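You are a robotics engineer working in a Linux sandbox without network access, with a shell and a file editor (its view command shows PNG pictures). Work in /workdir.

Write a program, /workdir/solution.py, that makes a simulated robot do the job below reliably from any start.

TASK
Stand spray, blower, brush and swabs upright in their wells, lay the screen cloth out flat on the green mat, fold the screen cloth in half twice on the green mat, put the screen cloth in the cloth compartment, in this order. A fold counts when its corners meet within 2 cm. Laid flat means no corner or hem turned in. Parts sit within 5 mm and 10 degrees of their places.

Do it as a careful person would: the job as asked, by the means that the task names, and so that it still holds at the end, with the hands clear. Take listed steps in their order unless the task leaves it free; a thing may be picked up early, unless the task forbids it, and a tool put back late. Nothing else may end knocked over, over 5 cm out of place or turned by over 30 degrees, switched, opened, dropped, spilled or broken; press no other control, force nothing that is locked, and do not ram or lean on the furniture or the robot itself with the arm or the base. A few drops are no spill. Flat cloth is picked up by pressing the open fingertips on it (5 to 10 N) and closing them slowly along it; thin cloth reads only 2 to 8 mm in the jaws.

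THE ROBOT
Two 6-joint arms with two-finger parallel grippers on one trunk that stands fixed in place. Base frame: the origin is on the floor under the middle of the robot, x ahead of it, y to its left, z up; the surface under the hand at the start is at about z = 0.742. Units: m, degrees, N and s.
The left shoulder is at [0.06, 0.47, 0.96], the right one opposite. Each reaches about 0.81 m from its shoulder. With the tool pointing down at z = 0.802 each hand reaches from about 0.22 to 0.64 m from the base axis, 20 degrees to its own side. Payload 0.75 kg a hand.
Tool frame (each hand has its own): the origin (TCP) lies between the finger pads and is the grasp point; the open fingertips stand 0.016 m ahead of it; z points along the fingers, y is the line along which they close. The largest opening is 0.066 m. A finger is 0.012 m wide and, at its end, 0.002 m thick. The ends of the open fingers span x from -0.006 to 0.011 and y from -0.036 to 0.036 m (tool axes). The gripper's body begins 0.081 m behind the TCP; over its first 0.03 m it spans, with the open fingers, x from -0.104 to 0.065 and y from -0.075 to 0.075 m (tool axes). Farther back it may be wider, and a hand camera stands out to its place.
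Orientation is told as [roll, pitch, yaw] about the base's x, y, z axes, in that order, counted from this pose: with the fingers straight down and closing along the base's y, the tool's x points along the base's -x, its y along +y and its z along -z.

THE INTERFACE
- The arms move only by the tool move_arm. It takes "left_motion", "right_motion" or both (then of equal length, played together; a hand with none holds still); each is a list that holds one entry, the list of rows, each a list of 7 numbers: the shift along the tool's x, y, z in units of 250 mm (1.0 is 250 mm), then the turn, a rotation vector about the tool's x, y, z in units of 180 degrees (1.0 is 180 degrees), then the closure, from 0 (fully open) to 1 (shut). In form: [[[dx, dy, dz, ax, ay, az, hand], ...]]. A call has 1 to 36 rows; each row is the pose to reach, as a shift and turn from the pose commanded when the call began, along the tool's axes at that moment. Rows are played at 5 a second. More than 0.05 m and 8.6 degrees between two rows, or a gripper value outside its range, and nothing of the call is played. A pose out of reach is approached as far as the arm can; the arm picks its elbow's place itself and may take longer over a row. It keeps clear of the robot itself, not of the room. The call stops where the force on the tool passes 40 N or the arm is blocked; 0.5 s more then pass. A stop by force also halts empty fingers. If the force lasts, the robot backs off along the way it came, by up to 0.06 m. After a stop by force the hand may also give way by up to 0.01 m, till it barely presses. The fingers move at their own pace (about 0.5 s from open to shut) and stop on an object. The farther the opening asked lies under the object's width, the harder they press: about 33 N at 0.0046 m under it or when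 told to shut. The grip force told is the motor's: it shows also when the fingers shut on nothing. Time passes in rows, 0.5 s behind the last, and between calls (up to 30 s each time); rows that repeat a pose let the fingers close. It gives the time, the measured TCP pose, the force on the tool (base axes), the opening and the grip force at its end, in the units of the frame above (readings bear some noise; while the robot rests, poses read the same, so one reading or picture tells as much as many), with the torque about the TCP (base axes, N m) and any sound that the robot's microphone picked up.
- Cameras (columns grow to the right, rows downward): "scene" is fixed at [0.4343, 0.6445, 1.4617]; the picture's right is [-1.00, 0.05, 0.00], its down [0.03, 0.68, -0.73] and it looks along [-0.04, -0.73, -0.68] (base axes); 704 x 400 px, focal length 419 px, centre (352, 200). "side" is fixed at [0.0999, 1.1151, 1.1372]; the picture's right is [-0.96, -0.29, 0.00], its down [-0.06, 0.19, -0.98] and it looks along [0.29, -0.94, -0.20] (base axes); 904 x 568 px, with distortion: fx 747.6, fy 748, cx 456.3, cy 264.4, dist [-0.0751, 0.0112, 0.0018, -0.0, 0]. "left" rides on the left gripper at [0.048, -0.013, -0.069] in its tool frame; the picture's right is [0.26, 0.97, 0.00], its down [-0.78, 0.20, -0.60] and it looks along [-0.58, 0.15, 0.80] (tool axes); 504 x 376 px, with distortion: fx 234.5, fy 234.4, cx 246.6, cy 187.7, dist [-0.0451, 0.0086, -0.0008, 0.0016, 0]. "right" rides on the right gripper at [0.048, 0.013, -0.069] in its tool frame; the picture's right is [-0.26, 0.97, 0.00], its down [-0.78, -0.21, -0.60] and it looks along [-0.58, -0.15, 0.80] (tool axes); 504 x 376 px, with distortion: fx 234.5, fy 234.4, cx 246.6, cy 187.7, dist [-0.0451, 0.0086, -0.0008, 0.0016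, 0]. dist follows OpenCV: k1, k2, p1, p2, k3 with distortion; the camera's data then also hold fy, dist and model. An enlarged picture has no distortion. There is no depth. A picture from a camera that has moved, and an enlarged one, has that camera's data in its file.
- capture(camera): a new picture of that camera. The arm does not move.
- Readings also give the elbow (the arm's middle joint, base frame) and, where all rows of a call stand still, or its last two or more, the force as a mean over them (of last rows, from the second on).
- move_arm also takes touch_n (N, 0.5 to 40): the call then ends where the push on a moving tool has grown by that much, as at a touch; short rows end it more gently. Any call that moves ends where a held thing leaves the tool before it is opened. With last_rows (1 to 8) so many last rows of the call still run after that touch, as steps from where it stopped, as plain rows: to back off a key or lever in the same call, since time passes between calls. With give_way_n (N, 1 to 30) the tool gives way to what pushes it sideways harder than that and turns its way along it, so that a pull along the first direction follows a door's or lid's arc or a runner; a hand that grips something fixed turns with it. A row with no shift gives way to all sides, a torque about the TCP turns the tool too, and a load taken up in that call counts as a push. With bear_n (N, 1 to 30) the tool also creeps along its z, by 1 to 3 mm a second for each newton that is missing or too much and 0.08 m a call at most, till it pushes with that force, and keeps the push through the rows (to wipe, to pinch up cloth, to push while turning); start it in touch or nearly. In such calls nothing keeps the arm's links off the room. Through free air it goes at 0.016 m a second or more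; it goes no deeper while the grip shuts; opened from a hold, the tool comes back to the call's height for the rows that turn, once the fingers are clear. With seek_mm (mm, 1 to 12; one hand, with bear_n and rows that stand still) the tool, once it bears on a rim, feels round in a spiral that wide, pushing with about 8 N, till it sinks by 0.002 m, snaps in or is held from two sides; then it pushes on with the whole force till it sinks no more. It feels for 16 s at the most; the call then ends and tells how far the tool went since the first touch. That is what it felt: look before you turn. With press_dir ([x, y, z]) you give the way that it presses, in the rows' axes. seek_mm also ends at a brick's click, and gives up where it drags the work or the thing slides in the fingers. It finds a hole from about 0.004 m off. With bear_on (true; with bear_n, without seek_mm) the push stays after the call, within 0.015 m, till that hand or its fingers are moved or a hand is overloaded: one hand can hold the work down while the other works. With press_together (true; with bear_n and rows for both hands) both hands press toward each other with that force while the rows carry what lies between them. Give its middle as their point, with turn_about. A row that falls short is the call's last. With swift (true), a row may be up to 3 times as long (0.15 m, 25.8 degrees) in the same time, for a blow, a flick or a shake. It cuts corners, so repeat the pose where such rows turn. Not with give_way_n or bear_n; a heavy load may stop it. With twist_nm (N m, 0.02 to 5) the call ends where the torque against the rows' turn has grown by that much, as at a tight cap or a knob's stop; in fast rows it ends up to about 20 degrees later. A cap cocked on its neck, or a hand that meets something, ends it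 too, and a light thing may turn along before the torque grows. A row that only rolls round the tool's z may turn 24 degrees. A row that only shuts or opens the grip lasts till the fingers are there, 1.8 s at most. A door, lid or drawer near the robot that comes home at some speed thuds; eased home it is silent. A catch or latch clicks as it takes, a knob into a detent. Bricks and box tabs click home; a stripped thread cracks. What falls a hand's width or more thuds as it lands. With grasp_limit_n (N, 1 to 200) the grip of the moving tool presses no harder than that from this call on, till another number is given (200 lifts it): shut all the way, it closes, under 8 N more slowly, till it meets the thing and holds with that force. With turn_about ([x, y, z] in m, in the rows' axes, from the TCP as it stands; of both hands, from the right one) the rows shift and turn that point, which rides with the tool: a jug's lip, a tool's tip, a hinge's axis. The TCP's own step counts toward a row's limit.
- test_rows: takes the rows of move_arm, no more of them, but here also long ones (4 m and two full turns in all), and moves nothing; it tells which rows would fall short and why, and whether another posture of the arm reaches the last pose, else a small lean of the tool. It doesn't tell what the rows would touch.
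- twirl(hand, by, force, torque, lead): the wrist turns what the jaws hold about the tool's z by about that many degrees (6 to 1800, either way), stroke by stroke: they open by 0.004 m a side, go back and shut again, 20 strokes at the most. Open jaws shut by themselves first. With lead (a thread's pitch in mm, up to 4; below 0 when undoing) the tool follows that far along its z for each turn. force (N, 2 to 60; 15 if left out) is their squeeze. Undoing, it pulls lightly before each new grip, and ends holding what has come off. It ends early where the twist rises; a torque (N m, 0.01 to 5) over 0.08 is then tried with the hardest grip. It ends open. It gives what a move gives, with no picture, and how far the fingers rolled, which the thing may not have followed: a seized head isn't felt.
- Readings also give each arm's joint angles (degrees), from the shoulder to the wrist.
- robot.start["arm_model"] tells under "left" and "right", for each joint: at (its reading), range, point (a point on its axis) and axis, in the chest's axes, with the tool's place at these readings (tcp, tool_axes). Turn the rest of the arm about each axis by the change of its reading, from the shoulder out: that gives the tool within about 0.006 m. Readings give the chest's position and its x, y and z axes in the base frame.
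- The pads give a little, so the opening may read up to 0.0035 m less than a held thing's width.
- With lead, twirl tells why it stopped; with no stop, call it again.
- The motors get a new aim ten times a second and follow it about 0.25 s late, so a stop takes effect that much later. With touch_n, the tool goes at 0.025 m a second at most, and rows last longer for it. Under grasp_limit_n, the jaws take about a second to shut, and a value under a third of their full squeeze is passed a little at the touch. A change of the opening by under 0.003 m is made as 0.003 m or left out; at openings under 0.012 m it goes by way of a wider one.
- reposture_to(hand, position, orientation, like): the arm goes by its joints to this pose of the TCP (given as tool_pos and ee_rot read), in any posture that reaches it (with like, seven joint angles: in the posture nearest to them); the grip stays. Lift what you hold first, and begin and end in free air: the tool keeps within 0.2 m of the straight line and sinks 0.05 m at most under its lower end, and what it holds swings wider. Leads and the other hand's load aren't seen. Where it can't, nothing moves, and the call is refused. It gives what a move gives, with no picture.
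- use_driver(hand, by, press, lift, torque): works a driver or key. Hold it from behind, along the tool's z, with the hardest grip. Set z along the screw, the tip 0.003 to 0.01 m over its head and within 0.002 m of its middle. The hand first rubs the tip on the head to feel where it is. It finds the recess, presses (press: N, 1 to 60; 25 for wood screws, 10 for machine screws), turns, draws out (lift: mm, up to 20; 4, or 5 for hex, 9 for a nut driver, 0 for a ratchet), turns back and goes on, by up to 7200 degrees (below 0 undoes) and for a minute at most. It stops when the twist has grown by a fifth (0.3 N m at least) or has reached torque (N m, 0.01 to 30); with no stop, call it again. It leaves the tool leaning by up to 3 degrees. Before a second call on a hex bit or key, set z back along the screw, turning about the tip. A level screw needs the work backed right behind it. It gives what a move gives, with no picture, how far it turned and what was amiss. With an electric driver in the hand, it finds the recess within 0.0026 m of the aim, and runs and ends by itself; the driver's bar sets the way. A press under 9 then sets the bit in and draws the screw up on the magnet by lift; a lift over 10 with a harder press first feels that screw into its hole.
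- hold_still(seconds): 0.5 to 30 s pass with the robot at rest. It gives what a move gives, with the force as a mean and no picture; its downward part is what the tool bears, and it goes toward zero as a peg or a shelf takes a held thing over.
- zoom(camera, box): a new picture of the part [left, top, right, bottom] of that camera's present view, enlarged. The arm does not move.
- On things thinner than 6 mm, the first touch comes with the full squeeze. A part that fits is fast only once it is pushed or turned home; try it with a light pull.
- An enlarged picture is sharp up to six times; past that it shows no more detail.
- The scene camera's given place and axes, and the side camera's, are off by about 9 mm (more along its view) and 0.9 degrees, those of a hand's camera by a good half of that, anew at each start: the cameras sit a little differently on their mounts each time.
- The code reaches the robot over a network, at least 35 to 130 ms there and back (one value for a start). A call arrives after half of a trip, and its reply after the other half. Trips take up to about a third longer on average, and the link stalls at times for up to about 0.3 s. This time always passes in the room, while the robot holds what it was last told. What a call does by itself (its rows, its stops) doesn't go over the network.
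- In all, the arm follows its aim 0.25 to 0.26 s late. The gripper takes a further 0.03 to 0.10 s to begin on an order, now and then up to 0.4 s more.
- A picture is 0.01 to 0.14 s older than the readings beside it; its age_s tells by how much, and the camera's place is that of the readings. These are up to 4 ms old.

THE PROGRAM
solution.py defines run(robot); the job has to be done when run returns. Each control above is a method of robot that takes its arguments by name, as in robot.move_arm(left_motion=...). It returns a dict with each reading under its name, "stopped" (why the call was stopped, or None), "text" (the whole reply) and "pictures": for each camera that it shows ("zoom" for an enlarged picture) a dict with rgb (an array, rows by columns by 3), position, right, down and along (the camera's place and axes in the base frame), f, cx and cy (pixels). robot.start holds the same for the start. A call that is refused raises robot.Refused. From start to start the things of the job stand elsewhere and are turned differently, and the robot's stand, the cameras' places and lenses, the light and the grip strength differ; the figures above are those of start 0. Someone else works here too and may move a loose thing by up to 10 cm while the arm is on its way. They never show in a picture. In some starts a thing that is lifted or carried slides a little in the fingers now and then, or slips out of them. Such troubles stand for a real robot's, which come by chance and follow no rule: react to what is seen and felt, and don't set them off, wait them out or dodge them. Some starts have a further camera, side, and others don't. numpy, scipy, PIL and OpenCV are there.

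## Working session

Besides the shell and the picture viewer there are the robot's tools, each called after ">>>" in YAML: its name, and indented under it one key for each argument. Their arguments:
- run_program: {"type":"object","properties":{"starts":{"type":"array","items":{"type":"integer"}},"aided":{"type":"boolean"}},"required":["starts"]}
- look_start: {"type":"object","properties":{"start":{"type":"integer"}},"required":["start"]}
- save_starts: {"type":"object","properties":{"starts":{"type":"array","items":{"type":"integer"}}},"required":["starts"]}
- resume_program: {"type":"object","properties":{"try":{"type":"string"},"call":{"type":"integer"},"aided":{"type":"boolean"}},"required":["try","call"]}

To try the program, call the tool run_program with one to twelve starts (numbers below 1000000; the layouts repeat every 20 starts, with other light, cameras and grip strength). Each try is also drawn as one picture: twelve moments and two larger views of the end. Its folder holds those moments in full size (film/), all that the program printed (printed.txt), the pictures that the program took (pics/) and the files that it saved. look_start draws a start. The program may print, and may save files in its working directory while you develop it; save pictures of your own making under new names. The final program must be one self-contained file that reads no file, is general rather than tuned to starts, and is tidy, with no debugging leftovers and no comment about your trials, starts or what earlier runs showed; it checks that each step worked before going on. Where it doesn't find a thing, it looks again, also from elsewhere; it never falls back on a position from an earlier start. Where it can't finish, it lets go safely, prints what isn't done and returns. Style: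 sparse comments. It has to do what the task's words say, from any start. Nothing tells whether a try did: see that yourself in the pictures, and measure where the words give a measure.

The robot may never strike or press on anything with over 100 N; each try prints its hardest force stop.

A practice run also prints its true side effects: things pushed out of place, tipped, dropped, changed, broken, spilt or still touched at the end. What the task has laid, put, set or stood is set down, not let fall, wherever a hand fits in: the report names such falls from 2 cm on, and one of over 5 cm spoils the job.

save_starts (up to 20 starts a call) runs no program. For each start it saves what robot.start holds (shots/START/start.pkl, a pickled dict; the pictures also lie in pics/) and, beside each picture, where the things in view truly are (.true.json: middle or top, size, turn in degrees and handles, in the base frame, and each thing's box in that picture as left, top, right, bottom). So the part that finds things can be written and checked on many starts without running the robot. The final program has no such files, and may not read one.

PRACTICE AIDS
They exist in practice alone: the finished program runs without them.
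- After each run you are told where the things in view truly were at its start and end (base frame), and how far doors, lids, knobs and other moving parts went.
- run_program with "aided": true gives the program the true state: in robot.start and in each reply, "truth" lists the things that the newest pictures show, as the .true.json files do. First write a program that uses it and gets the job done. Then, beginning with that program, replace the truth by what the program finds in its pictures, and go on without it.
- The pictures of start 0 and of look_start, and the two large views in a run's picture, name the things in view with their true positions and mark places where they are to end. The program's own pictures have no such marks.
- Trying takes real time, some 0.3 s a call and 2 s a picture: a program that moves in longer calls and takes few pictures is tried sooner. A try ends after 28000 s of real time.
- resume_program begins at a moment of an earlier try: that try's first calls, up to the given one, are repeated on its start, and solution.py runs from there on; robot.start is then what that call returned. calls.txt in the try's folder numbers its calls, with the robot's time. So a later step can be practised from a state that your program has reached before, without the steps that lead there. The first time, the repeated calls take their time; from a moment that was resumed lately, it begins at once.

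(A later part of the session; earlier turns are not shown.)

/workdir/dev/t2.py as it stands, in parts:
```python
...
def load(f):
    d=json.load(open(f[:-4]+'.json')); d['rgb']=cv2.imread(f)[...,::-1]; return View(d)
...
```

```bash
cd /workdir && cat src/a_geometry.py src/b_arms.py
```

```text
"""Packs a cleaning kit: four upright items into their wells, then the cloth, flattened and folded twice."""
import itertools

import cv2
import numpy as np
from scipy.ndimage import gaussian_filter, map_coordinates
from scipy.optimize import least_squares
from scipy.spatial.transform import Rotation

HANDS = ("left", "right")
TABLE_Z = 0.740
MAT_Z = 0.742
UP = np.array([0.0, 0.0, 1.0])
POINTING_DOWN = np.diag([-1.0, 1.0, -1.0])
JAW = 0.066
TIP = 0.016


class GiveUp(Exception):
    """A step could not be done."""


# ---------------------------------------------------------------- geometry

def norm(v):
    return np.linalg.norm(v, axis=-1)


def unit(v):
    v = np.asarray(v, float)
    return v / np.maximum(norm(v), 1e-12)[..., None]


def rotation(vector):
    return cv2.Rodrigues(np.asarray(vector, float))[0]


def turn_between(a, b):
    """Rotation vector, in base axes, that takes orientation a to b."""
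    return Rotation.from_matrix(b @ a.T).as_rotvec()


def yawed(degrees):
    return rotation(UP * np.radians(degrees))


def facing(heading, lean=0.0, spin=0.0):
    """Fingers down, rolled by spin, then leaning towards the heading."""
    return yawed(heading) @ rotation([0, -np.radians(lean), 0]) @ yawed(spin) @ POINTING_DOWN


def bearing(v):
    return np.degrees(np.arctan2(v[1], v[0]))


def towards(degrees):
    return np.array([np.cos(np.radians(degrees)), np.sin(np.radians(degrees))])


def wrap(degrees, period=360.0):
    return (degrees + period / 2) % period - period / 2


def at(xy, z):
    return np.array([xy[0], xy[1], z], float)


def left_of(v):
    return np.stack([-v[..., 1], v[..., 0]], -1)


def blobs(mask, least=1):
    """Connected parts of a mask, largest first."""
    count, labels, stats, _ = cv2.connectedComponentsWithStats(mask.astype(np.uint8))
    order = 1 + np.argsort(-stats[1:, cv2.CC_STAT_AREA])
    return [labels == k for k in order if stats[k, cv2.CC_STAT_AREA] >= least]


def morph(mask, operation, size):
    kernel = cv2.getStructuringElement(cv2.MORPH_ELLIPSE, (size, size))
    return cv2.morphologyEx(mask.astype(np.uint8), operation, kernel) > 0


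def sample(image, pixels, outside=np.nan):
    where = np.moveaxis(np.asarray(pixels)[..., ::-1], -1, 0)
    return map_coordinates(image, where, order=1, cval=outside)


class View:
    """A picture and the pose of the camera that took it."""

    def __init__(self, picture):
        self.rgb = picture["rgb"]
        self.size = np.array(self.rgb.shape[1::-1])
        self.focal = np.array([picture["f"], picture.get("fy", picture["f"])])
        self.centre = np.array([picture["cx"], picture["cy"]]) - 0.5
        self.dist = np.asarray(picture.get("dist", np.zeros(5)), float)
        u, _, v = np.linalg.svd(np.array([picture["right"], picture["down"], picture["along"]]).T)
        self.told = (np.array(picture["position"], float), u @ v)
        self.position, self.axes = self.told

    def project(self, points, pose=None):
        position, axes = pose or (self.position, self.axes)
        c = (np.asarray(points) - position) @ axes
        depth = np.maximum(c[..., 2], 1e-4)
        x, y = c[..., 0] / depth, c[..., 1] / depth
        k1, k2, p1, p2, k3 = self.dist
        r = np.minimum(x * x + y * y, 3.0)
        s = 1 + r * (k1 + r * (k2 + r * k3))
        near = r < 3.0
        xd = x * s + near * (2 * p1 * x * y + p2 * (r + 2 * x * x))
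        yd = y * s + near * (p1 * (r + 2 * y * y) + 2 * p2 * x * y)
        return np.stack([xd, yd], -1) * self.focal + self.centre

    def rays(self, pixels):
        pixels = np.asarray(pixels, float)
        flat = ((pixels - self.centre) / self.focal).reshape(-1, 1, 2)
        flat = cv2.undistortPoints(flat, np.eye(3), self.dist).reshape(pixels.shape)
        return unit(np.concatenate([flat, np.ones(flat.shape[:-1] + (1,))], -1) @ self.axes.T)

    def on_plane(self, pixels, z):
        rays = self.rays(pixels)
        return self.position + rays * ((z - self.position[2]) / np.minimum(rays[..., 2:], -1e-3))

    def inside(self, pixels, margin=0):
        return np.all((pixels >= margin) & (pixels <= self.size - 1 - margin), -1)

    def colours(self, blur=0.8):
        """Log brightness and the log ratios red/green and blue/green."""
        log = np.log(gaussian_filter(self.rgb.astype(np.float32), (blur, blur, 0)) + 3)
        return log.mean(2), log[..., 0] - log[..., 1], log[..., 2] - log[..., 1]


class Raster:
    """A grid on a level plane, onto which views are warped. Rows run along x, columns along y."""

    def __init__(self, low, high, step):
        self.low, self.step = np.asarray(low, float), step
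        self.shape = tuple(np.ceil((np.asarray(high) - self.low) / step).astype(int))
        self.xy = self.low + np.moveaxis(np.indices(self.shape), 0, -1) * step

    def warp(self, view, image, z, outside=0):
        pixels = view.project(np.dstack([self.xy, np.full(self.shape, z)]))
        pixels = np.clip(pixels, -1e4, 1e4).astype(np.float32)
        return cv2.remap(image.astype(np.float32), pixels, None, cv2.INTER_LINEAR, borderValue=[outside] * 3)

    def cells(self, xy):
        """Points as (column, row), the order that OpenCV uses."""
        return ((np.asarray(xy)[..., :2] - self.low) / self.step)[..., ::-1]

    def points(self, cells):
        return self.low + np.asarray(cells, float)[..., ::-1] * self.step
# ---------------------------------------------------------------- arms

JOINTS = [0, 1, 3, 4, 5, 6]
# How far each joint trails its aim, by friction and by droop: a fixed part and a part per N m.
FRICTION = np.radians([[0.17, 0.50, 0.48, 0.17, 0.24, 0.20], [0, 0.10, 0, 0, 0, 0]])
DROOP = np.radians([[0, 0.25, 0, 0, 0, 0], [0, 0.17, 0.11, 0.7, 0.38, 0]])
# Error terms of an arm: joint zeros, sag per N m, stand shift, camera shift, camera turn.
ERROR_MEAN = np.r_[np.zeros(6), np.radians([0, 0.04, 0.13, 0, -0.3, 0]), np.zeros(9)]
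ERROR_SPREAD = np.r_[np.radians([1, 1, 1, 3, 1.5, 3]), np.radians([0.01, 0.03, 0.05, 0.3, 0.2, 0.1]),
                     [0.003] * 3, [0.005] * 3, np.radians([0.5] * 3)]


class Arm:
    """Kinematics of one arm, with the errors between its readings and its true pose."""

    def __init__(self, side, start):
        model = start["arm_model"][side]
        chest, chest_axes = np.array(start["chest position"]), np.array(start["chest axes"]).T
        self.side = side
        self.zero = np.radians(model["at"])[JOINTS]
        self.limits = np.radians(model["range"])[JOINTS]
        self.pivots = chest + np.array(model["point"])[JOINTS] @ chest_axes.T
        self.hinges = unit(np.array(model["axis"])[JOINTS] @ chest_axes.T)
        u, _, v = np.linalg.svd(chest_axes @ np.array(model["tool_axes"]).T)
        self.home = (chest + chest_axes @ model["tcp"], u @ v)
        self.shoulder = self.pivots[1]
        self.hand_length = norm(self.home[0] - self.pivots[4])
        self.span = norm(self.pivots[2] - self.pivots[1]) + norm(self.pivots[4] - self.pivots[2])
        upper, lower = unit(np.diff(self.pivots[[1, 2, 4]], axis=0))
        self.straight_elbow = self.zero[2] - np.arccos(upper @ lower)
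        position, axes = View(start["pictures"][side]).told
        tcp = np.array(start[side + "_tool_pos"])
        self.mount = (self.home[1].T @ (position - tcp), self.home[1].T @ axes)
        self.errors = ERROR_MEAN.copy()
        self.joints = self.zero.copy()
        self.read(start)
        self.wanted = self.joints.copy()
        self.aim = self.forward(self.joints)[:2]
        self.aim_known = False
        self.goal = self.pose
        self.closure = float(np.clip(1 - self.gap / JAW, 0, 1))

    def forward(self, joints):
        turn, shift, pivots, hinges = np.eye(3), np.zeros(3), [], []
        for pivot, hinge, angle in zip(self.pivots, self.hinges, joints - self.zero):
            pivots.append(turn @ pivot + shift)
            hinges.append(turn @ hinge)
            step = rotation(hinge * angle)
            shift = shift + turn @ (pivot - step @ pivot)
            turn = turn @ step
        return turn @ self.home[0] + shift, turn @ self.home[1], np.array(pivots), np.array(hinges)

    def inverse(self, position, axes, joints):
        stretch = position - self.hand_length * axes[:, 2] - self.shoulder
        position = position - unit(stretch) * max(0.0, norm(stretch) - self.span + 0.001)
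        for _ in range(25):
            p, r, pivots, hinges = self.forward(joints)
            miss = np.r_[position - p, turn_between(r, axes)]
            if norm(miss) < 2e-5:
                break
            jacobian = np.vstack([np.cross(hinges, p - pivots).T, hinges.T])
            step = np.linalg.solve(jacobian.T @ jacobian + 1e-5 * np.eye(6), jacobian.T @ miss)
            joints = joints + step * min(1.0, 0.3 / norm(step))
            joints[2] = max(joints[2], self.straight_elbow + 0.05)
        return joints

    def torques(self, joints):
        tcp, axes, pivots, hinges = self.forward(joints)
        centres = np.array([pivots[0], *((pivots[1:5] + pivots[2:6]) / 2), tcp - axes @ [0.01, 0, 0.095]])
        weights = -9.81 * np.outer([0, 0.8, 0.35, 0.4, 0.12, 0.55], UP)
        return np.array([np.cross(centres[j:] - pivots[j], weights[j:]).sum(0) @ hinges[j] for j in range(6)])

    def servo_aim(self, joints, way):
        """The joint aim that brings the arm to these joints when it moves this way (-1 to 1 for each)."""
        load = self.torques(joints)
        return joints - DROOP[0] - DROOP[1] * load + way * (FRICTION[0] + FRICTION[1] * abs(load))

    def true_pose(self, joints, errors=None, torques=None):
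        errors = self.errors if errors is None else errors
        torques = self.torques(joints) if torques is None else torques
        position, axes = self.forward(joints + errors[:6] + errors[6:12] * torques)[:2]
        return position + errors[12:15], axes

    def joints_for(self, pose, seed):
        """The joint readings at which the tool truly has this pose."""
        joints = self.inverse(pose[0] - self.errors[12:15], pose[1], seed + self.errors[:6]) - self.errors[:6]
        return joints - self.errors[6:12] * self.torques(joints)

    def camera(self, tool, errors=None):
        errors = self.errors if errors is None else errors
        return (tool[0] + tool[1] @ (self.mount[0] + errors[15:18]),
                tool[1] @ rotation(errors[18:21]) @ self.mount[1])

    def joints_of(self, view):
        axes = view.told[1] @ self.mount[1].T
        return self.inverse(view.told[0] - axes @ self.mount[0], axes, self.joints)

    def read(self, reply):
        axes = Rotation.from_euler("xyz", reply[self.side + "_ee_rot"], degrees=True).as_matrix() @ POINTING_DOWN
        rough = np.radians(reply[self.side + "_joint angles"])[JOINTS]
        self.joints = self.inverse(np.array(reply[self.side + "_tool_pos"]), axes, rough)
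        self.gap = reply[self.side + "_finger_gap"]

    @property
    def pose(self):
        return self.true_pose(self.joints)

    def outward(self, point):
        return bearing(np.asarray(point)[:2] - self.shoulder[:2])

    def slack(self, position, axes):
        """How much farther the wrist could be stretched out at this pose."""
        return self.span - 0.012 - norm(position - self.hand_length * axes[:, 2] - self.shoulder)

    def least_lean(self, point, heading=None, spare=0.005):
        """The smallest lean at which the point is in reach, or None."""
        heading = self.outward(point) if heading is None else heading
        return next((lean for lean in range(0, 76) if self.slack(point, facing(heading, lean)) > spare), None)

    def blend(self, a, b, part):
        """Orientation between two poses; the roll goes the way round that the wrist allows."""
        def split(pose):
            axis = np.cross(-UP, pose[1][:, 2])
            tilt = unit(axis) * np.arctan2(norm(axis), -pose[1][2, 2])
            out = self.outward(pose[0])
            return np.r_[tilt, out + wrap(bearing(-(rotation(-tilt) @ pose[1])[:, 0]) - out)]
        mixed = split(a) * (1 - part) + split(b) * part
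        return rotation(mixed[:3]) @ facing(mixed[3])

    def line(self, start, end, count):
        return [(start[0] + (end[0] - start[0]) * k / count, self.blend(start, end, k / count))
                for k in range(1, count + 1)]

    def rows_needed(self, start, end, speed):
        path = [start] + self.line(start, end, 4)
        turn = sum(norm(turn_between(a[1], b[1])) for a, b in zip(path, path[1:]))
        return max(1, int(np.ceil(max(norm(end[0] - start[0]) / (speed / 5), np.degrees(turn) / 6.5))))


class Rig:
    """The robot, moved and looked through in true coordinates."""

    def __init__(self, robot):
        self.robot = robot
        self.arms = {side: Arm(side, robot.start) for side in HANDS}
        self.scene = View(robot.start["pictures"]["scene"]).told
        self.reply = robot.start

    def take(self, reply):
        self.reply = reply
        for arm in self.arms.values():
            arm.read(reply)
        return reply

    def send(self, plans, **options):
        """Plays lists of (joint aims, closure). Gives the reason of a stop, or None."""
        rows = {side: [(*self.arms[side].forward(q)[:2], closure) for q, closure in plan]
                for side, plan in plans.items()}
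        last = {side: self.arms[side].aim for side in plans}
        steps = []
        for row in zip(*rows.values()):
            row = dict(zip(rows, row))
            turns = {side: turn_between(last[side][1], row[side][1]) for side in row}
            longest = max(max(norm(row[s][0] - last[s][0]) / 0.049, norm(turns[s]) / 0.147) for s in row)
            parts = 1 + int(longest / (3 if options.get("swift") else 1))
            for part in np.arange(1, parts + 1) / parts:
                steps.append({s: (last[s][0] + (row[s][0] - last[s][0]) * part,
                                  rotation(turns[s] * part) @ last[s][1], row[s][2]) for s in row})
            last = row
        for chunk in np.array_split(np.arange(len(steps)), -(-len(steps) // 36)):
            motions = {}
            for side in plans:
                origin, axes = self.arms[side].aim
                motions[side + "_motion"] = [[
                    [*map(float, axes.T @ (p - origin) / 0.25), *map(float, axes.T @ turn_between(axes, r) / np.pi),
                     float(np.clip(closure, 0, 1))] for p, r, closure in (steps[k][side] for k in chunk)]]
            stopped = self.take(self.robot.move_arm(**motions, **options))["stopped"]
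            for side in plans:
                arm = self.arms[side]
                arm.aim, arm.closure = steps[chunk[-1]][side][:2], steps[chunk[-1]][side][2]
                if stopped:
                    arm.aim, arm.goal, arm.wanted = arm.forward(arm.joints)[:2], arm.pose, arm.joints
                    arm.aim_known = False
            if stopped:
                return stopped
        return None

    def follow(self, paths, closures=None, relax=True, **options):
        """Follows equally long lists of true poses, leading each joint by its friction."""
        plans = {}
        for side, path in paths.items():
            arm = self.arms[side]
            joints, ways = [arm.wanted], [np.zeros(6)]
            for pose in path:
                joints.append(arm.joints_for(pose, joints[-1]))
                ways.append(np.clip(ways[-1] + (joints[-1] - joints[-2]) / np.radians(0.3), -1, 1))
            shut = np.broadcast_to((closures or {}).get(side, arm.closure), len(path))
            plans[side] = [(arm.servo_aim(q, way), c) for q, way, c in zip(joints[1:], ways[1:], shut)]
            if relax:
                plans[side] += [plans[side][-1]] * 2 + [(arm.servo_aim(joints[-1], 0), shut[-1])]
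            arm.goal, arm.wanted = path[-1], joints[-1]
        return self.send(plans, **options)

    def move(self, speed=0.17, closures=None, relax=True, **routes):
        """Goes in straight lines through a pose, or a list of poses, for each hand given."""
        routes = {side: route if isinstance(route, list) else [route] for side, route in routes.items()}
        paths = {side: [self.arms[side].goal] for side in routes}
        for side in routes:
            arm = self.arms[side]
            if not arm.aim_known and arm.goal[0][2] > TABLE_Z + 0.04:
                self.synchronise(side)
        for leg in zip(*routes.values()):
            count = max(self.arms[side].rows_needed(paths[side][-1], end, speed) for side, end in zip(routes, leg))
            for side, end in zip(routes, leg):
                paths[side] += self.arms[side].line(paths[side][-1], end, count)
        stopped = self.follow({side: path[1:] for side, path in paths.items()}, closures, relax)
        for side in routes:
            arm = self.arms[side]
            if abs(arm.wanted - arm.joints).max() > np.radians(2.5) or norm(arm.pose[0] - arm.goal[0]) > 0.009:
                arm.aim_known = False
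        return stopped

    def settle(self, *sides, within=0.0012):
        """Nudges the joints until the tools are at their goals."""
        extra = {side: np.zeros(6) for side in sides}
        for side in sides:
            if not self.arms[side].aim_known and self.arms[side].goal[0][2] > TABLE_Z + 0.04:
                self.synchronise(side)
        for _ in range(4):
            plans = {}
            for side in sides:
                arm = self.arms[side]
                miss = arm.wanted - arm.joints
                if norm(arm.pose[0] - arm.goal[0]) > within or norm(miss) > np.radians(1.0):
                    extra[side] = np.where(extra[side] * miss > 0, extra[side], 0) + 0.7 * miss.clip(-0.02, 0.02)
                    push = arm.servo_aim(arm.wanted + extra[side], 0.9 * np.tanh(miss / np.radians(0.04)))
                    plans[side] = [(push, arm.closure)] * 3 + [(arm.servo_aim(arm.wanted, 0), arm.closure)]
            if not plans or self.send(plans):
                return

    def synchronise(self, side):
        """Makes the controller's aim known again; only in free air."""
        arm = self.arms[side]
        position, axes = arm.forward(arm.servo_aim(arm.wanted, 0))[:2]
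        angles = Rotation.from_matrix(axes @ POINTING_DOWN).as_euler("xyz", degrees=True)
        like = np.zeros(7)
        like[JOINTS] = np.degrees(arm.wanted)
        try:
            self.take(self.robot.reposture_to(hand=side, position=position.tolist(), orientation=angles.tolist(),
                                              like=like.tolist()))
            arm.aim, arm.aim_known = (position, axes), True
        except self.robot.Refused:
            pass

    def jaws(self, openings, rows=2, **options):
        """Sets the opening, in metres, of each hand given."""
        plans = {}
        for side, opening in openings.items():
            arm = self.arms[side]
            still = arm.inverse(*arm.aim, arm.wanted)
            plans[side] = [(still, closure) for closure in np.linspace(arm.closure, 1 - opening / JAW, rows + 1)[1:]]
        return self.send(plans, **options)

    def press(self, side, force, opening=None, rows=3, **options):
        """Bears straight down with a force, and may close the fingers meanwhile."""
        arm = self.arms[side]
        opening = JAW * (1 - arm.closure) if opening is None else opening
        stopped = self.jaws({side: opening}, rows, bear_n=force, press_dir=(-arm.aim[1][2]).tolist(), **options)
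        arm.aim = (at(arm.aim[0], arm.forward(arm.joints)[0][2]), arm.aim[1])
        arm.goal, arm.wanted, arm.aim_known = arm.pose, arm.joints, False
        return stopped

    def look(self, camera, box=None):
        if box is None:
            view = View(self.robot.capture(camera=camera)["pictures"][camera])
        else:
            view = View(self.robot.zoom(camera=camera, box=[int(v) for v in box])["pictures"]["zoom"])
        view.camera, view.tool = camera, None
        if camera == "scene":
            view.position, view.axes = self.scene
        else:
            arm = self.arms[camera]
            view.joints, view.gap = arm.joints_of(view), arm.gap
            view.tool = arm.true_pose(view.joints)
            view.position, view.axes = arm.camera(view.tool)
        return view

    def look_at(self, camera, points, margin=1.15):
        """An enlarged picture that takes in these points."""
        frame = View(self.robot.start["pictures"][camera])
        pose = self.scene if camera == "scene" else self.arms[camera].camera(self.arms[camera].pose)
        pixels = np.clip(frame.project(points, pose), 0, frame.size)
        low, high = pixels.min(0), pixels.max(0)
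        half = frame.size / 2 * np.clip(((high - low) * margin / frame.size).max(), 1 / 6, 1)
        middle = np.clip((low + high) / 2, half, frame.size - half)
        if half[0] > 0.45 * frame.size[0]:
            return self.look(camera)
        return self.look(camera, np.round(np.r_[middle - half, middle + half]))

    def parked(self, side):
        arm = self.arms[side]
        out = 12.0 if side == "left" else -20.0
        return at(arm.shoulder[:2] + 0.27 * towards(out), 1.03), facing(out)

    def park(self, *sides):
        self.move(speed=0.22, **{side: self.parked(side) for side in sides or HANDS})
```

```bash
cd /workdir && cat src/c_calibration.py dev/devtools.py dev/xlib.py dev/x5.py dev/build.py dev/mont.py
```

```text
# ---------------------------------------------------------------- calibration on the mat

# Tool positions from the mat's middle, with lean and spin, from which the hand cameras see the mat.
SURVEY = {
    "right": [(-0.16, -0.36, 1.02, 0, 50), (-0.02, -0.33, 0.88, 15, 80), (0.08, -0.30, 0.95, -5, 100),
              (0.06, -0.16, 1.04, 0, 70), (-0.08, -0.20, 0.86, 5, 20), (-0.18, -0.14, 0.90, 25, -10),
              (-0.16, -0.02, 1.05, -20, -30), (-0.18, 0.10, 0.93, 5, -85), (-0.04, 0.10, 0.98, 30, -60),
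              (-0.12, -0.06, 1.08, -10, 10)],
    "left": [(-0.12, 0.50, 1.00, -10, -65), (0.06, 0.46, 0.96, 10, -75), (0.18, 0.36, 0.97, 40, -95),
             (0.02, 0.30, 1.06, 0, -45), (-0.14, 0.32, 0.95, 5, -5), (-0.20, 0.18, 1.06, -10, 30),
             (-0.18, 0.08, 0.92, 30, 60), (-0.08, 0.08, 0.95, 45, 10), (0.02, 0.16, 0.94, 40, -45),
             (-0.12, 0.24, 1.08, -15, -15)],
}


class Rectangle:
    def __init__(self, centre, yaw, size):
        self.centre, self.yaw, self.size = np.array(centre, float), float(yaw), np.array(size, float)
        self.axes = np.array([towards(yaw), towards(yaw + 90)])

    @classmethod
    def around(cls, points):
        centre, size, yaw = cv2.minAreaRect(np.float32(points) * 1000)
        swap = round((yaw - wrap(yaw, 90)) / 90) % 2
        return cls(np.array(centre) / 1000, wrap(yaw, 90), np.array(size[::-1] if swap else size) / 1000)

    def point(self, local):
        return self.centre + np.asarray(local) @ self.axes

    def local(self, xy):
        return (np.asarray(xy)[..., :2] - self.centre) @ self.axes.T

    def corners(self, z=None):
        xy = self.point(np.array([[-1, -1], [1, -1], [1, 1], [-1, 1]]) * self.size / 2)
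        return xy if z is None else np.c_[xy, np.full(4, z)]


def greenness(view):
    _, red, blue = view.colours(1.0)
    return np.where(abs(red - blue) < 0.5, -(red + blue) / 2, 0.0)


def rough_mat(view):
    grid = Raster((0.15, -0.7), (0.9, 0.5), 0.004)
    green = gaussian_filter(grid.warp(view, greenness(view).clip(-0.05, 0.3), MAT_Z), 1.0)
    wide = cv2.blur(green, (55, 55))
    middle = grid.xy[np.unravel_index(wide.argmax(), grid.shape)]
    distance = abs(grid.xy - middle).max(2)
    inside, outside = np.median(green[distance < 0.12]), np.percentile(green[(distance > 0.24) & (distance < 0.32)], 60)
    parts = blobs(morph(green > (inside + outside) / 2, cv2.MORPH_OPEN, 13), 0.05 / grid.step ** 2)
    if not parts or inside < outside + 0.06:
        return None
    mat = Rectangle.around(grid.xy[parts[0]])
    return mat if mat.size.min() > 0.3 and mat.size.max() < 0.5 else None


def mat_outline(mat, spots, position):
    """Points on the mat's outline, given as (side, part); near sides show their lower edge."""
    corners = mat.corners()
    side = spots[:, 0].astype(int)
    start, end = corners[side], corners[(side + 1) % 4]
    near = (left_of(end - start) * (position[:2] - start)).sum(1) < 0
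    return np.c_[start + (end - start) * spots[:, 1:2], np.where(near, TABLE_Z, MAT_Z)]


def mat_edges(view, mat, reach):
    """Steps from mat to table near the expected outline: rows of (side, part, pixel, normal)."""
    spots = np.array(list(itertools.product(range(4), np.linspace(0.03, 0.97, 40))))
    points = mat_outline(mat, spots, view.position)
    pixels = view.project(points)
    normals = left_of(unit(view.project(mat_outline(mat, spots + [0, 0.002], view.position)) - pixels))
    offsets = np.arange(-reach - 6, reach + 6.1, 0.5)
    lines = pixels[:, None] + offsets[:, None] * normals[:, None]
    light, green = sample(view.rgb.mean(2), lines), sample(greenness(view), lines)
    k = np.arange(12, len(offsets) - 12)
    inner, outer = k[:, None] - np.arange(6, 13), k[:, None] + np.arange(6, 13)
    dark, bright = light[:, inner].mean(2), light[:, outer].mean(2)
    fits = ((bright > 1.35 * dark) & (green[:, inner].mean(2) > green[:, outer].mean(2) + 0.06)
            & (green[:, outer].mean(2) < 0.07) & (abs(light[:, k + 6] - light[:, k + 12]) < 0.25 * (bright - dark)))
    step = np.where(fits, light[:, k + 2] - light[:, k - 2], 0)
    found = []
    for i in np.flatnonzero(step.max(1) > 6):
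        best = k[step[i].argmax()]
        weight = np.diff(light[i, best - 5:best + 6]).clip(0) ** 2
        offset = weight @ (offsets[best - 5:best + 5] + 0.25) / weight.sum()
        found.append(np.r_[spots[i], pixels[i] + offset * normals[i], normals[i]])
    return np.array(found).reshape(-1, 6)


def edge_misses(view, mat, edges, pose):
    pixels = view.project(mat_outline(mat, edges, pose[0]), pose)
    return ((pixels - edges[:, 2:4]) * edges[:, 4:6]).sum(1)


def align_to_mat(view, mat, reaches, spread=(0.03, 0.1)):
    """Fits the view's pose to the mat and gives the edge points that agree with it."""
    position, axes = view.position, view.axes
    change, edges = np.zeros(6), np.zeros((0, 6))
    for reach in reaches:
        edges = mat_edges(view, mat, reach)
        if len(edges) < 12:
            return edges[:0]

        def misses(x):
            return np.r_[edge_misses(view, mat, edges, (position + x[:3], rotation(x[3:]) @ axes)),
                         x / np.repeat(spread, 3)]
        change = least_squares(misses, change, loss="soft_l1", f_scale=0.5).x
        view.position, view.axes = position + change[:3], rotation(change[3:]) @ axes
    return edges[abs(edge_misses(view, mat, edges, (view.position, view.axes))) < 1.0]


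def adjust(rig, mat, views):
    """Fits both arms' error terms and the mat to all edge points at once."""
    count = len(ERROR_MEAN)
    first = np.r_[mat.centre, mat.yaw, mat.size]
    spread = np.r_[ERROR_SPREAD, ERROR_SPREAD, 0.03, 0.03, 3.0, 0.02, 0.02]
    mean = np.r_[ERROR_MEAN, ERROR_MEAN, first]
    torques = [rig.arms[view.camera].torques(view.joints) for view in views]

    def unpack(x):
        x = mean + x * spread
        return {"left": x[:count], "right": x[count:2 * count]}, Rectangle(x[-5:-3], x[-3], x[-2:])

    def pose_of(view, load, errors):
        arm = rig.arms[view.camera]
        return arm.camera(arm.true_pose(view.joints, errors[view.camera], load), errors[view.camera])

    def misses(x):
        errors, guess = unpack(x)
        edge = np.concatenate([edge_misses(view, guess, view.edges, pose_of(view, load, errors))
                               for view, load in zip(views, torques)])
        return np.r_[0.8 * edge / (1 + (edge / 0.7) ** 2) ** 0.25, x]

    now = np.r_[rig.arms["left"].errors, rig.arms["right"].errors, first]
    fit = least_squares(misses, (now - mean) / spread, max_nfev=25)
    errors, mat = unpack(fit.x)
    for side in HANDS:
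        rig.arms[side].errors = errors[side]
    for view, load in zip(views, torques):
        view.position, view.axes = pose_of(view, load, errors)
    return mat, float(np.median(abs(fit.fun[:-len(mean)])))


def find_mat(rig):
    mat = rough_mat(rig.look("scene"))
    for y in (-0.35, -0.1):
        if mat is None:
            spot = np.array([0.33, y, 1.1])
            rig.move(right=(spot, facing(rig.arms["right"].outward(spot), -15)))
            mat = rough_mat(rig.look("right"))
    if mat is None:
        raise GiveUp("the green mat was not found")
    return mat


def calibrate(rig):
    """Finds the mat, and on it the errors of both arms and of the scene camera."""
    rig.move(**{side: (at(arm.goal[0], max(arm.goal[0][2], 1.02)), arm.goal[1]) for side, arm in rig.arms.items()},
             closures={side: 0.0 for side in HANDS})
    rig.park()
    mat, views = find_mat(rig), []
    for side, spots in SURVEY.items():
        arm = rig.arms[side]
        for dx, dy, z, lean, spin in spots:
            point = at(mat.centre + [dx, dy], z)
            least = arm.least_lean(point, spare=0.015)
            if least is not None and least <= 55:
                rig.move(speed=0.22, **{side: (point, facing(arm.outward(point), max(lean, least) if least else lean, spin))})
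                views.append(rig.look(side))
                views[-1].edges = align_to_mat(views[-1], mat, (50, 12, 3))
        rig.park(side)
    mat, _ = adjust(rig, mat, [view for view in views if len(view.edges)])
    for reach in (5, 2):
        for view in views:
            arm = rig.arms[view.camera]
            view.position, view.axes = arm.camera(arm.true_pose(view.joints))
            view.edges = mat_edges(view, mat, reach)
        mat, miss = adjust(rig, mat, [view for view in views if len(view.edges)])
    if miss > 0.8 or any(sum(len(v.edges) for v in views if v.camera == side) < 200 for side in HANDS):
        raise GiveUp("the arms could not be calibrated on the mat")
    for arm in rig.arms.values():
        arm.goal = arm.true_pose(arm.wanted)
    scene = rig.look("scene")
    align_to_mat(scene, mat, (28, 8, 3))
    rig.scene = (scene.position, scene.axes)
    scene = rig.look_at("scene", mat.corners(MAT_Z))
    align_to_mat(scene, mat, (8, 3), spread=(0.01, 0.02))
    rig.scene = (scene.position, scene.axes)
    return mat, views
import pickle, time, os, traceback
np.set_printoptions(linewidth=200, suppress=True, precision=3)
class Spy:
    """dev wrapper: counts calls, keeps truth"""
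    def __init__(s, robot, n0=0):
        s._r = robot; s.start = robot.start; s.Refused = robot.Refused; s.n = n0; s.truth = {}; s.time = 0
        s._note(robot.start)
    def _note(s, r):
        for t in r.get('truth') or []: s.truth[t['name']] = t
        s.time = r.get('time_s', s.time)
    def __getattr__(s, name):
        if name.startswith('_'): raise AttributeError(name)
        f = getattr(s._r, name)
        def g(**k):
            s.n += 1
            r = f(**k); s._note(r)
            if r.get('stopped'): print('   [%d] %s stopped: %s' % (s.n, name, r['stopped']))
            odd = [l for l in r['text'].split('\n') if not l.startswith(('left_', 'right_', 'left joints', 'right joints', 'chest', 'time', 'taken', 'stopped')) and 'times;' not in l]
            if odd and name != 'test_rows': print('   [%d] %s note: %s' % (s.n, name, ' | '.join(odd)[:300]))
            return r
        return g
def checkpoint(name, rig, **things):
    spy = rig.robot; rig.robot = None
    pickle.dump(dict(rig=rig.__dict__ | dict(arms={k: a.__dict__ for k, a in rig.arms.items()}), n=spy.n, start=spy.start,
                     things={k: (type(v).__name__, v.__dict__) for k, v in things.items()}), open(name + '.ckpt', 'wb'))
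    rig.robot = spy
    print('CHECKPOINT', name, 'call', spy.n, 'time', spy.time)
def restore(path, robot):
    D = pickle.load(open(path, 'rb'))
    def make(cls, d):
        o = object.__new__(cls); o.__dict__.update(d); return o
    rig = make(Rig, D['rig']); rig.arms = {k: make(Arm, a) for k, a in rig.arms.items()}
    rig.robot = Spy(robot, D['n']); rig.robot.start = D['start']
    return rig, {k: make(globals()[c], d) for k, (c, d) in D['things'].items()}
def save(name, rgb): cv2.imwrite(name, np.ascontiguousarray(rgb[..., ::-1]))
T0=time.time()
def shot(rig,name,pts=None,cam='scene'):
    if pts is None: pts=np.array([[x,y,z] for x in (.25,.66) for y in (-.33,.2) for z in (.74,.8)])
    v=rig.look_at(cam,pts,1.0) if cam!='side' else View(rig.robot.capture(camera='side')['pictures']['side'])
    save(name+'.png',v.rgb); t=rig.robot.truth['screen cloth']; pickle.dump((v.__dict__,t),open(name+'.pkl','wb'))
    print(name,'c',rig.robot.n,'t',rig.robot.time,'w',round(time.time()-T0),t['own_corners'],t['lies_open'],[a.gap for a in rig.arms.values()],flush=True); return np.array(t['own_corners']),v
def ymask(v):
    l,r,b=v.colours(.7); return (r-b>.8)&(r<.75)&(r>0)
def inward(v,c):
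    g=Raster(c[:2]-.04,c[:2]+.04,.001); m=(g.warp(v,ymask(v),c[2])>.5)&(norm(g.xy-c[:2])<.035)
    return unit(g.xy[m].mean(0)-c[:2]) if m.any() else np.array([1.,0])
def tool_for(a,p,closing,side=0):
    best=None
    for hd in (closing+90,closing-90):
        for flip in (0,180):
            if abs(wrap(hd+flip-a.outward(p)))>115: continue
            for lean in range(0,56):
                R=facing(hd,lean,flip)
                if a.slack(p-R[:,2]*TIP,R)>.004:
                    k=lean+.05*abs(wrap(hd+flip-a.outward(p)))
                    if best is None or k<best[0]: best=(k,R)
                    break
def tipat(xy,z,R): return (at(xy,z)-R[:,2]*TIP,R)
def pinch(rig,h,xy,R,opening=.04,force=7,rows=6,high=.86):
    a=rig.arms[h]
    rig.move(speed=.22,closures={h:1-opening/JAW},**{h:([(at(a.goal[0],high+.03),a.goal[1])] if a.goal[0][2]<high else [])+[tipat(xy,high,R),tipat(xy,.79,R)]}); rig.settle(h,within=.002)
    rig.move(speed=.08,relax=False,**{h:tipat(xy,MAT_Z+.003,R)}); rig.press(h,force); z=a.pose[0][2]; rig.press(h,force,0.0,rows=rows); print('pinch',h,'gap',a.gap,z,a.pose[0],flush=True)
    return a.gap>.0005
def easy(a,p,spin=0,least=0):
    p=np.array(p,float); return (p,facing(a.outward(p),max(least,a.least_lean(p) or 0),spin))
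def spin_of(a):
    R=a.goal[1]; ax=np.cross(-UP,R[:,2]); t=unit(ax)*np.arctan2(norm(ax),-R[2,2]); return wrap(bearing(-(rotation(-t)@R)[:,0])-a.outward(a.goal[0]))
def run(robot):
    rig = Rig(Spy(robot)); mat, views = calibrate(rig); checkpoint('cal', rig, mat=mat)
    L,Rt=rig.arms['left'],rig.arms['right']
    c,v=shot(rig,'s0',np.array([[x,y,z] for x in (.25,.5) for y in (0,.33) for z in (.74,.8)]))
    cen=np.array(rig.robot.truth['screen cloth']['centre']); xy=cen[:2]*.45+c[0,:2]*.55
    R=facing(L.outward(xy),0,0)
    rig.move(speed=.22,left=[tipat(xy,.9,R),tipat(xy,.765,R)]); rig.jaws({'left':0},4); print('gap',L.gap)
    rig.move(speed=.22,left=[tipat(xy,.98,R),easy(L,[.37,-.09,1.12],least=30)])
    c,v=shot(rig,'s1',np.array([[.37,-.09,z] for z in (.7,1.2)])); hang=1.12-c[:,2].min()
    rig.move(left=[easy(L,[.37,-.09,.75+hang]),easy(L,[.35,-.09+hang*.95,.79])]); rig.jaws({'left':.05}); rig.move(left=(at(L.goal[0],.95),L.goal[1])); rig.park('left')
    c,v=shot(rig,'s2'); k=c[:,1].argmin(); d=inward(v,c[k]); xy=c[k,:2]+d*.032
    R=tool_for(Rt,at(xy,.745),bearing(d)+90); ok=pinch(rig,'right',xy,R,.04); save('h2.png',rig.look('right').rgb)
    if not ok:
        xy=c[k,:2]+d*.045; pinch(rig,'right',xy,R,.06)
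    sp=spin_of(Rt); top=np.array([.36,-.02,1.19])
    rig.move(speed=.22,right=[tipat(xy,.85,R),easy(Rt,top,sp,20)])
    rig.move(speed=.22,left=easy(L,[.33,.26,.98],-45,25))
    box=np.array([[x,y,z] for x in (.28,.44) for y in (-.1,.06) for z in (.76,1.2)])
    checkpoint('hang', rig, mat=mat)
    shot(rig,'s3',box); save('h3.png',rig.look('left').rgb)
    rig.move(right=easy(Rt,top,sp-90*np.sign(sp),20)); shot(rig,'s4',box); save('h4.png',rig.look('left').rgb); sp=spin_of(Rt)
    rig.move(left=rig.parked('left'),right=easy(Rt,[.33,.08,1.15],sp,20))
    rig.move(right=[easy(Rt,[.38,-.27,.8],sp),easy(Rt,[.38,-.29,.78],sp)]); shot(rig,'s5')
    checkpoint('laid', rig, mat=mat)
import sys,glob
parts=sorted(glob.glob('/workdir/src/[a-y]_*.py'))
main=sys.argv[1] if len(sys.argv)>1 else '/workdir/src/z_run.py'
lib='\n\n'.join(open(p).read() for p in parts)
open('/workdir/dev/lib.py','w').write(lib)
if main!='lib':
    pre='' if main.endswith('z_run.py') else open('/workdir/dev/devtools.py').read()+'\n\n'+open('/workdir/dev/xlib.py').read()+'\n\n'
    open('/workdir/solution.py','w').write(lib+'\n\n'+pre+open(main).read())
import sys,cv2,numpy as np
def mont(ims,cols,out,scale=1):
    ims=[cv2.imread(i) if isinstance(i,str) else i for i in ims]
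    h=max(i.shape[0] for i in ims);w=max(i.shape[1] for i in ims)
    rows=(len(ims)+cols-1)//cols
    M=np.zeros((rows*h,cols*w,3),np.uint8)
    for k,i in enumerate(ims):
        if i.ndim==2:i=cv2.cvtColor(i,cv2.COLOR_GRAY2BGR)
        M[k//cols*h:k//cols*h+i.shape[0],k%cols*w:k%cols*w+i.shape[1]]=i
    if scale!=1:M=cv2.resize(M,None,fx=scale,fy=scale,interpolation=cv2.INTER_AREA if scale<1 else cv2.INTER_CUBIC)
    cv2.imwrite(out,M)
if __name__=='__main__':
    mont(sys.argv[4:],int(sys.argv[2]),sys.argv[1],float(sys.argv[3]))
```

```bash
cd /workdir && mkdir -p tmp && python3 dev/mont.py tmp/m1.png 3 0.7 runs/010_start3/s{0,1,2,3,4,5}.png runs/010_start18/s{0,1,2,3,4,5}.png && python3 dev/mont.py tmp/m2.png 3 0.7 runs/010_start12/s{2,3,5}.png runs/010_start9/s{2,3,5}.png runs/010_start17/s{2,3,5}.png; grep -h "^s[0-9]" runs/010_start{3,18,12}/printed.txt
```

```text
s0 c 50 t 71.1 w 89 [[0.395, 0.253, 0.744], [0.358, 0.152, 0.741], [0.444, 0.033, 0.743], [0.347, 0.194, 0.773]] 0.19 [0.0659, 0.0659]
s1 c 54 t 86.6 w 122 [[0.391, -0.083, 1.086], [0.398, -0.134, 1.078], [0.421, -0.141, 0.884], [0.359, -0.069, 1.03]] 0.11 [0.0046, 0.0659]
s2 c 59 t 97.4 w 154 [[0.343, 0.171, 0.741], [0.341, 0.098, 0.741], [0.402, -0.081, 0.743], [0.335, 0.097, 0.741]] 0.27 [0.0498, 0.0659]
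s3 c 68 t 116.4 w 214 [[0.405, 0.03, 0.804], [0.343, -0.028, 0.92], [0.377, -0.034, 1.181], [0.349, -0.035, 0.918]] 0.11 [0.0498, 0.0023]
s4 c 72 t 121.3 w 234 [[0.291, 0.001, 0.799], [0.375, 0.012, 0.918], [0.372, -0.002, 1.204], [0.376, 0.017, 0.915]] 0.11 [0.0498, 0.0021]
s5 c 76 t 130.3 w 260 [[0.318, 0.06, 0.747], [0.373, -0.102, 0.743], [0.405, -0.278, 0.786], [0.375, -0.137, 0.743]] 0.43 [0.0498, 0.0021]
s0 c 51 t 74.2 w 104 [[0.331, 0.285, 0.741], [0.341, 0.195, 0.741], [0.42, 0.075, 0.743], [0.243, 0.207, 0.751]] 0.21 [0.066, 0.066]
s1 c 55 t 96.1 w 150 [[0.401, -0.103, 1.043], [0.424, -0.155, 1.031], [0.401, -0.2, 0.872], [0.397, -0.125, 0.951]] 0.14 [0.0039, 0.066]
s2 c 60 t 107.4 w 178 [[0.341, 0.156, 0.741], [0.402, 0.101, 0.749], [0.4, -0.104, 0.743], [0.346, 0.026, 0.77]] 0.32 [0.0499, 0.066]
s3 c 68 t 127.4 w 221 [[0.364, 0.009, 0.802], [0.375, -0.031, 0.928], [0.385, -0.037, 1.166], [0.391, -0.023, 0.923]] 0.11 [0.0499, 0.0021]
s4 c 72 t 132.6 w 237 [[0.391, 0.009, 0.822], [0.351, -0.009, 0.95], [0.351, -0.026, 1.172], [0.386, -0.029, 0.949]] 0.11 [0.0499, 0.0021]
s5 c 76 t 141.8 w 264 [[0.376, 0.077, 0.743], [0.364, -0.093, 0.743], [0.359, -0.294, 0.765], [0.351, -0.118, 0.743]] 0.48 [0.0499, 0.0021]
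s0 c 50 t 72.8 w 100 [[0.305, 0.256, 0.741], [0.335, 0.163, 0.741], [0.421, 0.034, 0.743], [0.272, 0.184, 0.772]] 0.2 [0.066, 0.066]
s1 c 54 t 93.6 w 148 [[0.393, -0.085, 1.039], [0.42, -0.121, 1.028], [0.436, -0.108, 0.893], [0.359, -0.113, 0.971]] 0.13 [0.0043, 0.066]
s2 c 59 t 104.5 w 175 [[0.342, 0.146, 0.741], [0.376, 0.078, 0.743], [0.448, -0.086, 0.748], [0.304, -0.041, 0.743]] 0.31 [0.0502, 0.066]
s3 c 68 t 124.5 w 223 [[0.39, -0.018, 0.84], [0.347, 0.023, 0.929], [0.379, -0.039, 1.175], [0.384, -0.034, 0.995]] 0.11 [0.0502, 0.0022]
s4 c 72 t 129.6 w 237 [[0.377, -0.033, 0.853], [0.385, 0.031, 0.939], [0.347, -0.027, 1.177], [0.369, -0.039, 1.008]] 0.11 [0.0502, 0.0019]
s5 c 76 t 138.7 w 266 [[0.371, -0.011, 0.744], [0.387, -0.047, 0.744], [0.358, -0.293, 0.769], [0.36, -0.12, 0.743]] 0.28 [0.0502, 0.0019]
```

View /workdir/tmp/m1.png

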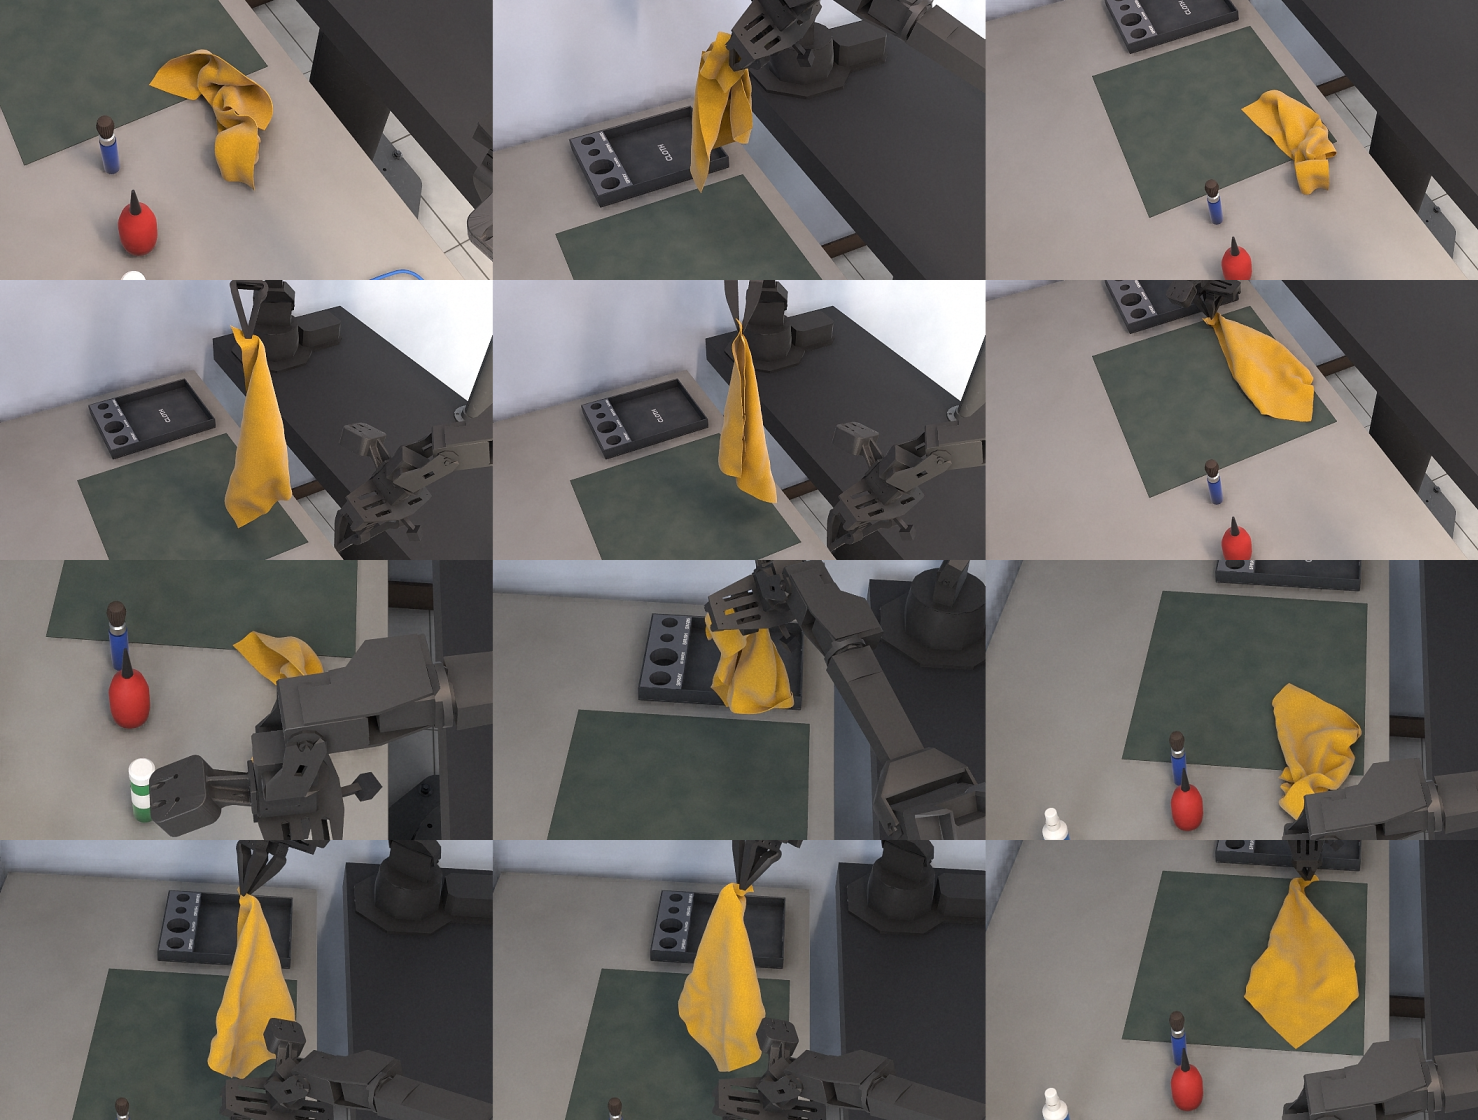

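```bash
cd /workdir && python3 dev/mont.py tmp/m1.png 3 1 runs/010_start3/h2.png runs/010_start3/h3.png start0/pics/000_right.png && python3 - <<'E'
import pickle,numpy as np
s=pickle.load(open('shots/0/start.pkl','rb'))
m=s['arm_model']['right']
for k in m: print(k,np.round(m[k],3).tolist())
print(s.keys())
E
cat shots/0/pics/000_scene.true.json | head -c 3000
```

```text
at [41.99, 13.0, 0.0, 81.75, 0.04, 85.91, 41.79]
range [[-175.0, 175.0], [-104.0, 70.0], [0.0, 0.0], [2.0, 178.0], [-175.0, 175.0], [-105.0, 126.0], [-175.0, 175.0]]
point [[0.06, -0.47, -0.048], [0.06, -0.47, 0.0], [0.06, -0.47, 0.0], [0.153, -0.386, 0.279], [0.301, -0.253, 0.262], [0.376, -0.186, 0.254], [0.375, -0.187, 0.149]]
axis [[0.0, 0.0, 1.0], [-0.669, 0.743, 0.0], [0.0, 0.0, 0.0], [-0.669, 0.743, 0.0], [0.741, 0.667, -0.083], [-0.669, 0.743, 0.001], [-0.009, -0.007, -1.0]]
{"time_s": 0.0, "things": [{"name": "spray bottle", "centre": [0.667, 0.201, 0.799], "size": [0.034, 0.034, 0.118], "yaw": -78.0, "tilt": 0, "foot_top_z": [0.74, 0.858], "box": [213, 278, 241, 325]}, {"name": "air blower", "centre": [0.616, 0.315, 0.802], "size": [0.046, 0.046, 0.125], "yaw": 141.0, "tilt": 0, "foot_top_z": [0.74, 0.865], "box": [231, 337, 262, 385]}, {"name": "dust brush", "centre": [0.564, 0.133, 0.795], "size": [0.023, 0.023, 0.111], "yaw": -72.0, "tilt": 0, "foot_top_z": [0.74, 0.851], "box": [275, 248, 293, 290]}, {"name": "swab tube", "centre": [0.46, 0.172, 0.784], "size": [0.028, 0.028, 0.088], "yaw": -87.0, "tilt": 0, "foot_top_z": [0.74, 0.828], "box": [329, 267, 345, 304]}, {"name": "screen cloth", "centre": [0.347, 0.143, 0.762], "corners": [[0.318, 0.245, 0.741], [0.356, 0.049, 0.774], [0.434, 0.079, 0.757], [0.33, 0.258, 0.763]], "top_z": 0.809, "own_corners": [[0.318, 0.245, 0.741], [0.346,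 0.139, 0.741], [0.427, 0.106, 0.752], [0.297, 0.167, 0.741]], "lies_open": 0.21, "box": [349, 234, 426, 331]}, {"name": "green mat", "top": [0.46, -0.12, 0.742], "size": [0.396, 0.376], "yaw": 90.0}, {"name": "cloth compartment", "top": [0.386, -0.455, 0.744], "size": [0.196, 0.194], "yaw": -90.0}, {"name": "network lead", "centre": [0.376, 0.45, 0.743], "corners": [[0.287, 0.477, 0.742], [0.286, 0.43, 0.742], [0.489, 0.421, 0.747], [0.489, 0.479, 0.747]], "top_z": 0.748}, {"name": "network plug", "centre": [0.512, 0.421, 0.747], "size": [0.016, 0.014, 0.051], "yaw": -90.0, "tilt": 90, "foot_top_z": [0.74, 0.754]}, {"name": "kit case", "centre": [0.42, -0.455, 0.754], "size": [0.204, 0.27, 0.028], "yaw": -90.0, "tilt": 0, "foot_top_z": [0.74, 0.768], "box": [301, 98, 379, 146]}, {"name": "network plug", "centre": [0.512, 0.479, 0.747], "size": [0.016, 0.014, 0.051], "yaw": -90.0, "tilt": 90, "foot_top_z": [0.74, 0.754]}, {"name": "sound plug", "centre": [0.513, 0.546, 0.745], "size": [0.011, 0.011, 0.052], "yaw": -90.0, "tilt": 90, "foot_top_z": [0.74, 0.751]}, {"name": "sound lead", "centre": [0.376, 0.575, 0.743], "corners": [[0.285, 0.597, 0.742], [0.282, 0.557, 0.742], [0.489, 0.546, 0.745], [0.489, 0.604, 0.745]], "top_z": 0.746}]}Traceback (most recent call last):
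  File "<stdin>", line 4, in <module>
    return _wrapfunc(a, 'round', decimals=decimals, out=out)
    return _wrapit(obj, method, *args, **kwds)
    result = getattr(arr, method)(*args, **kwds)
numpy._core._exceptions._UFuncOutputCastingError: Cannot cast ufunc 'multiply' output from dtype('float64') to dtype('bool') with casting rule 'same_kind'
```

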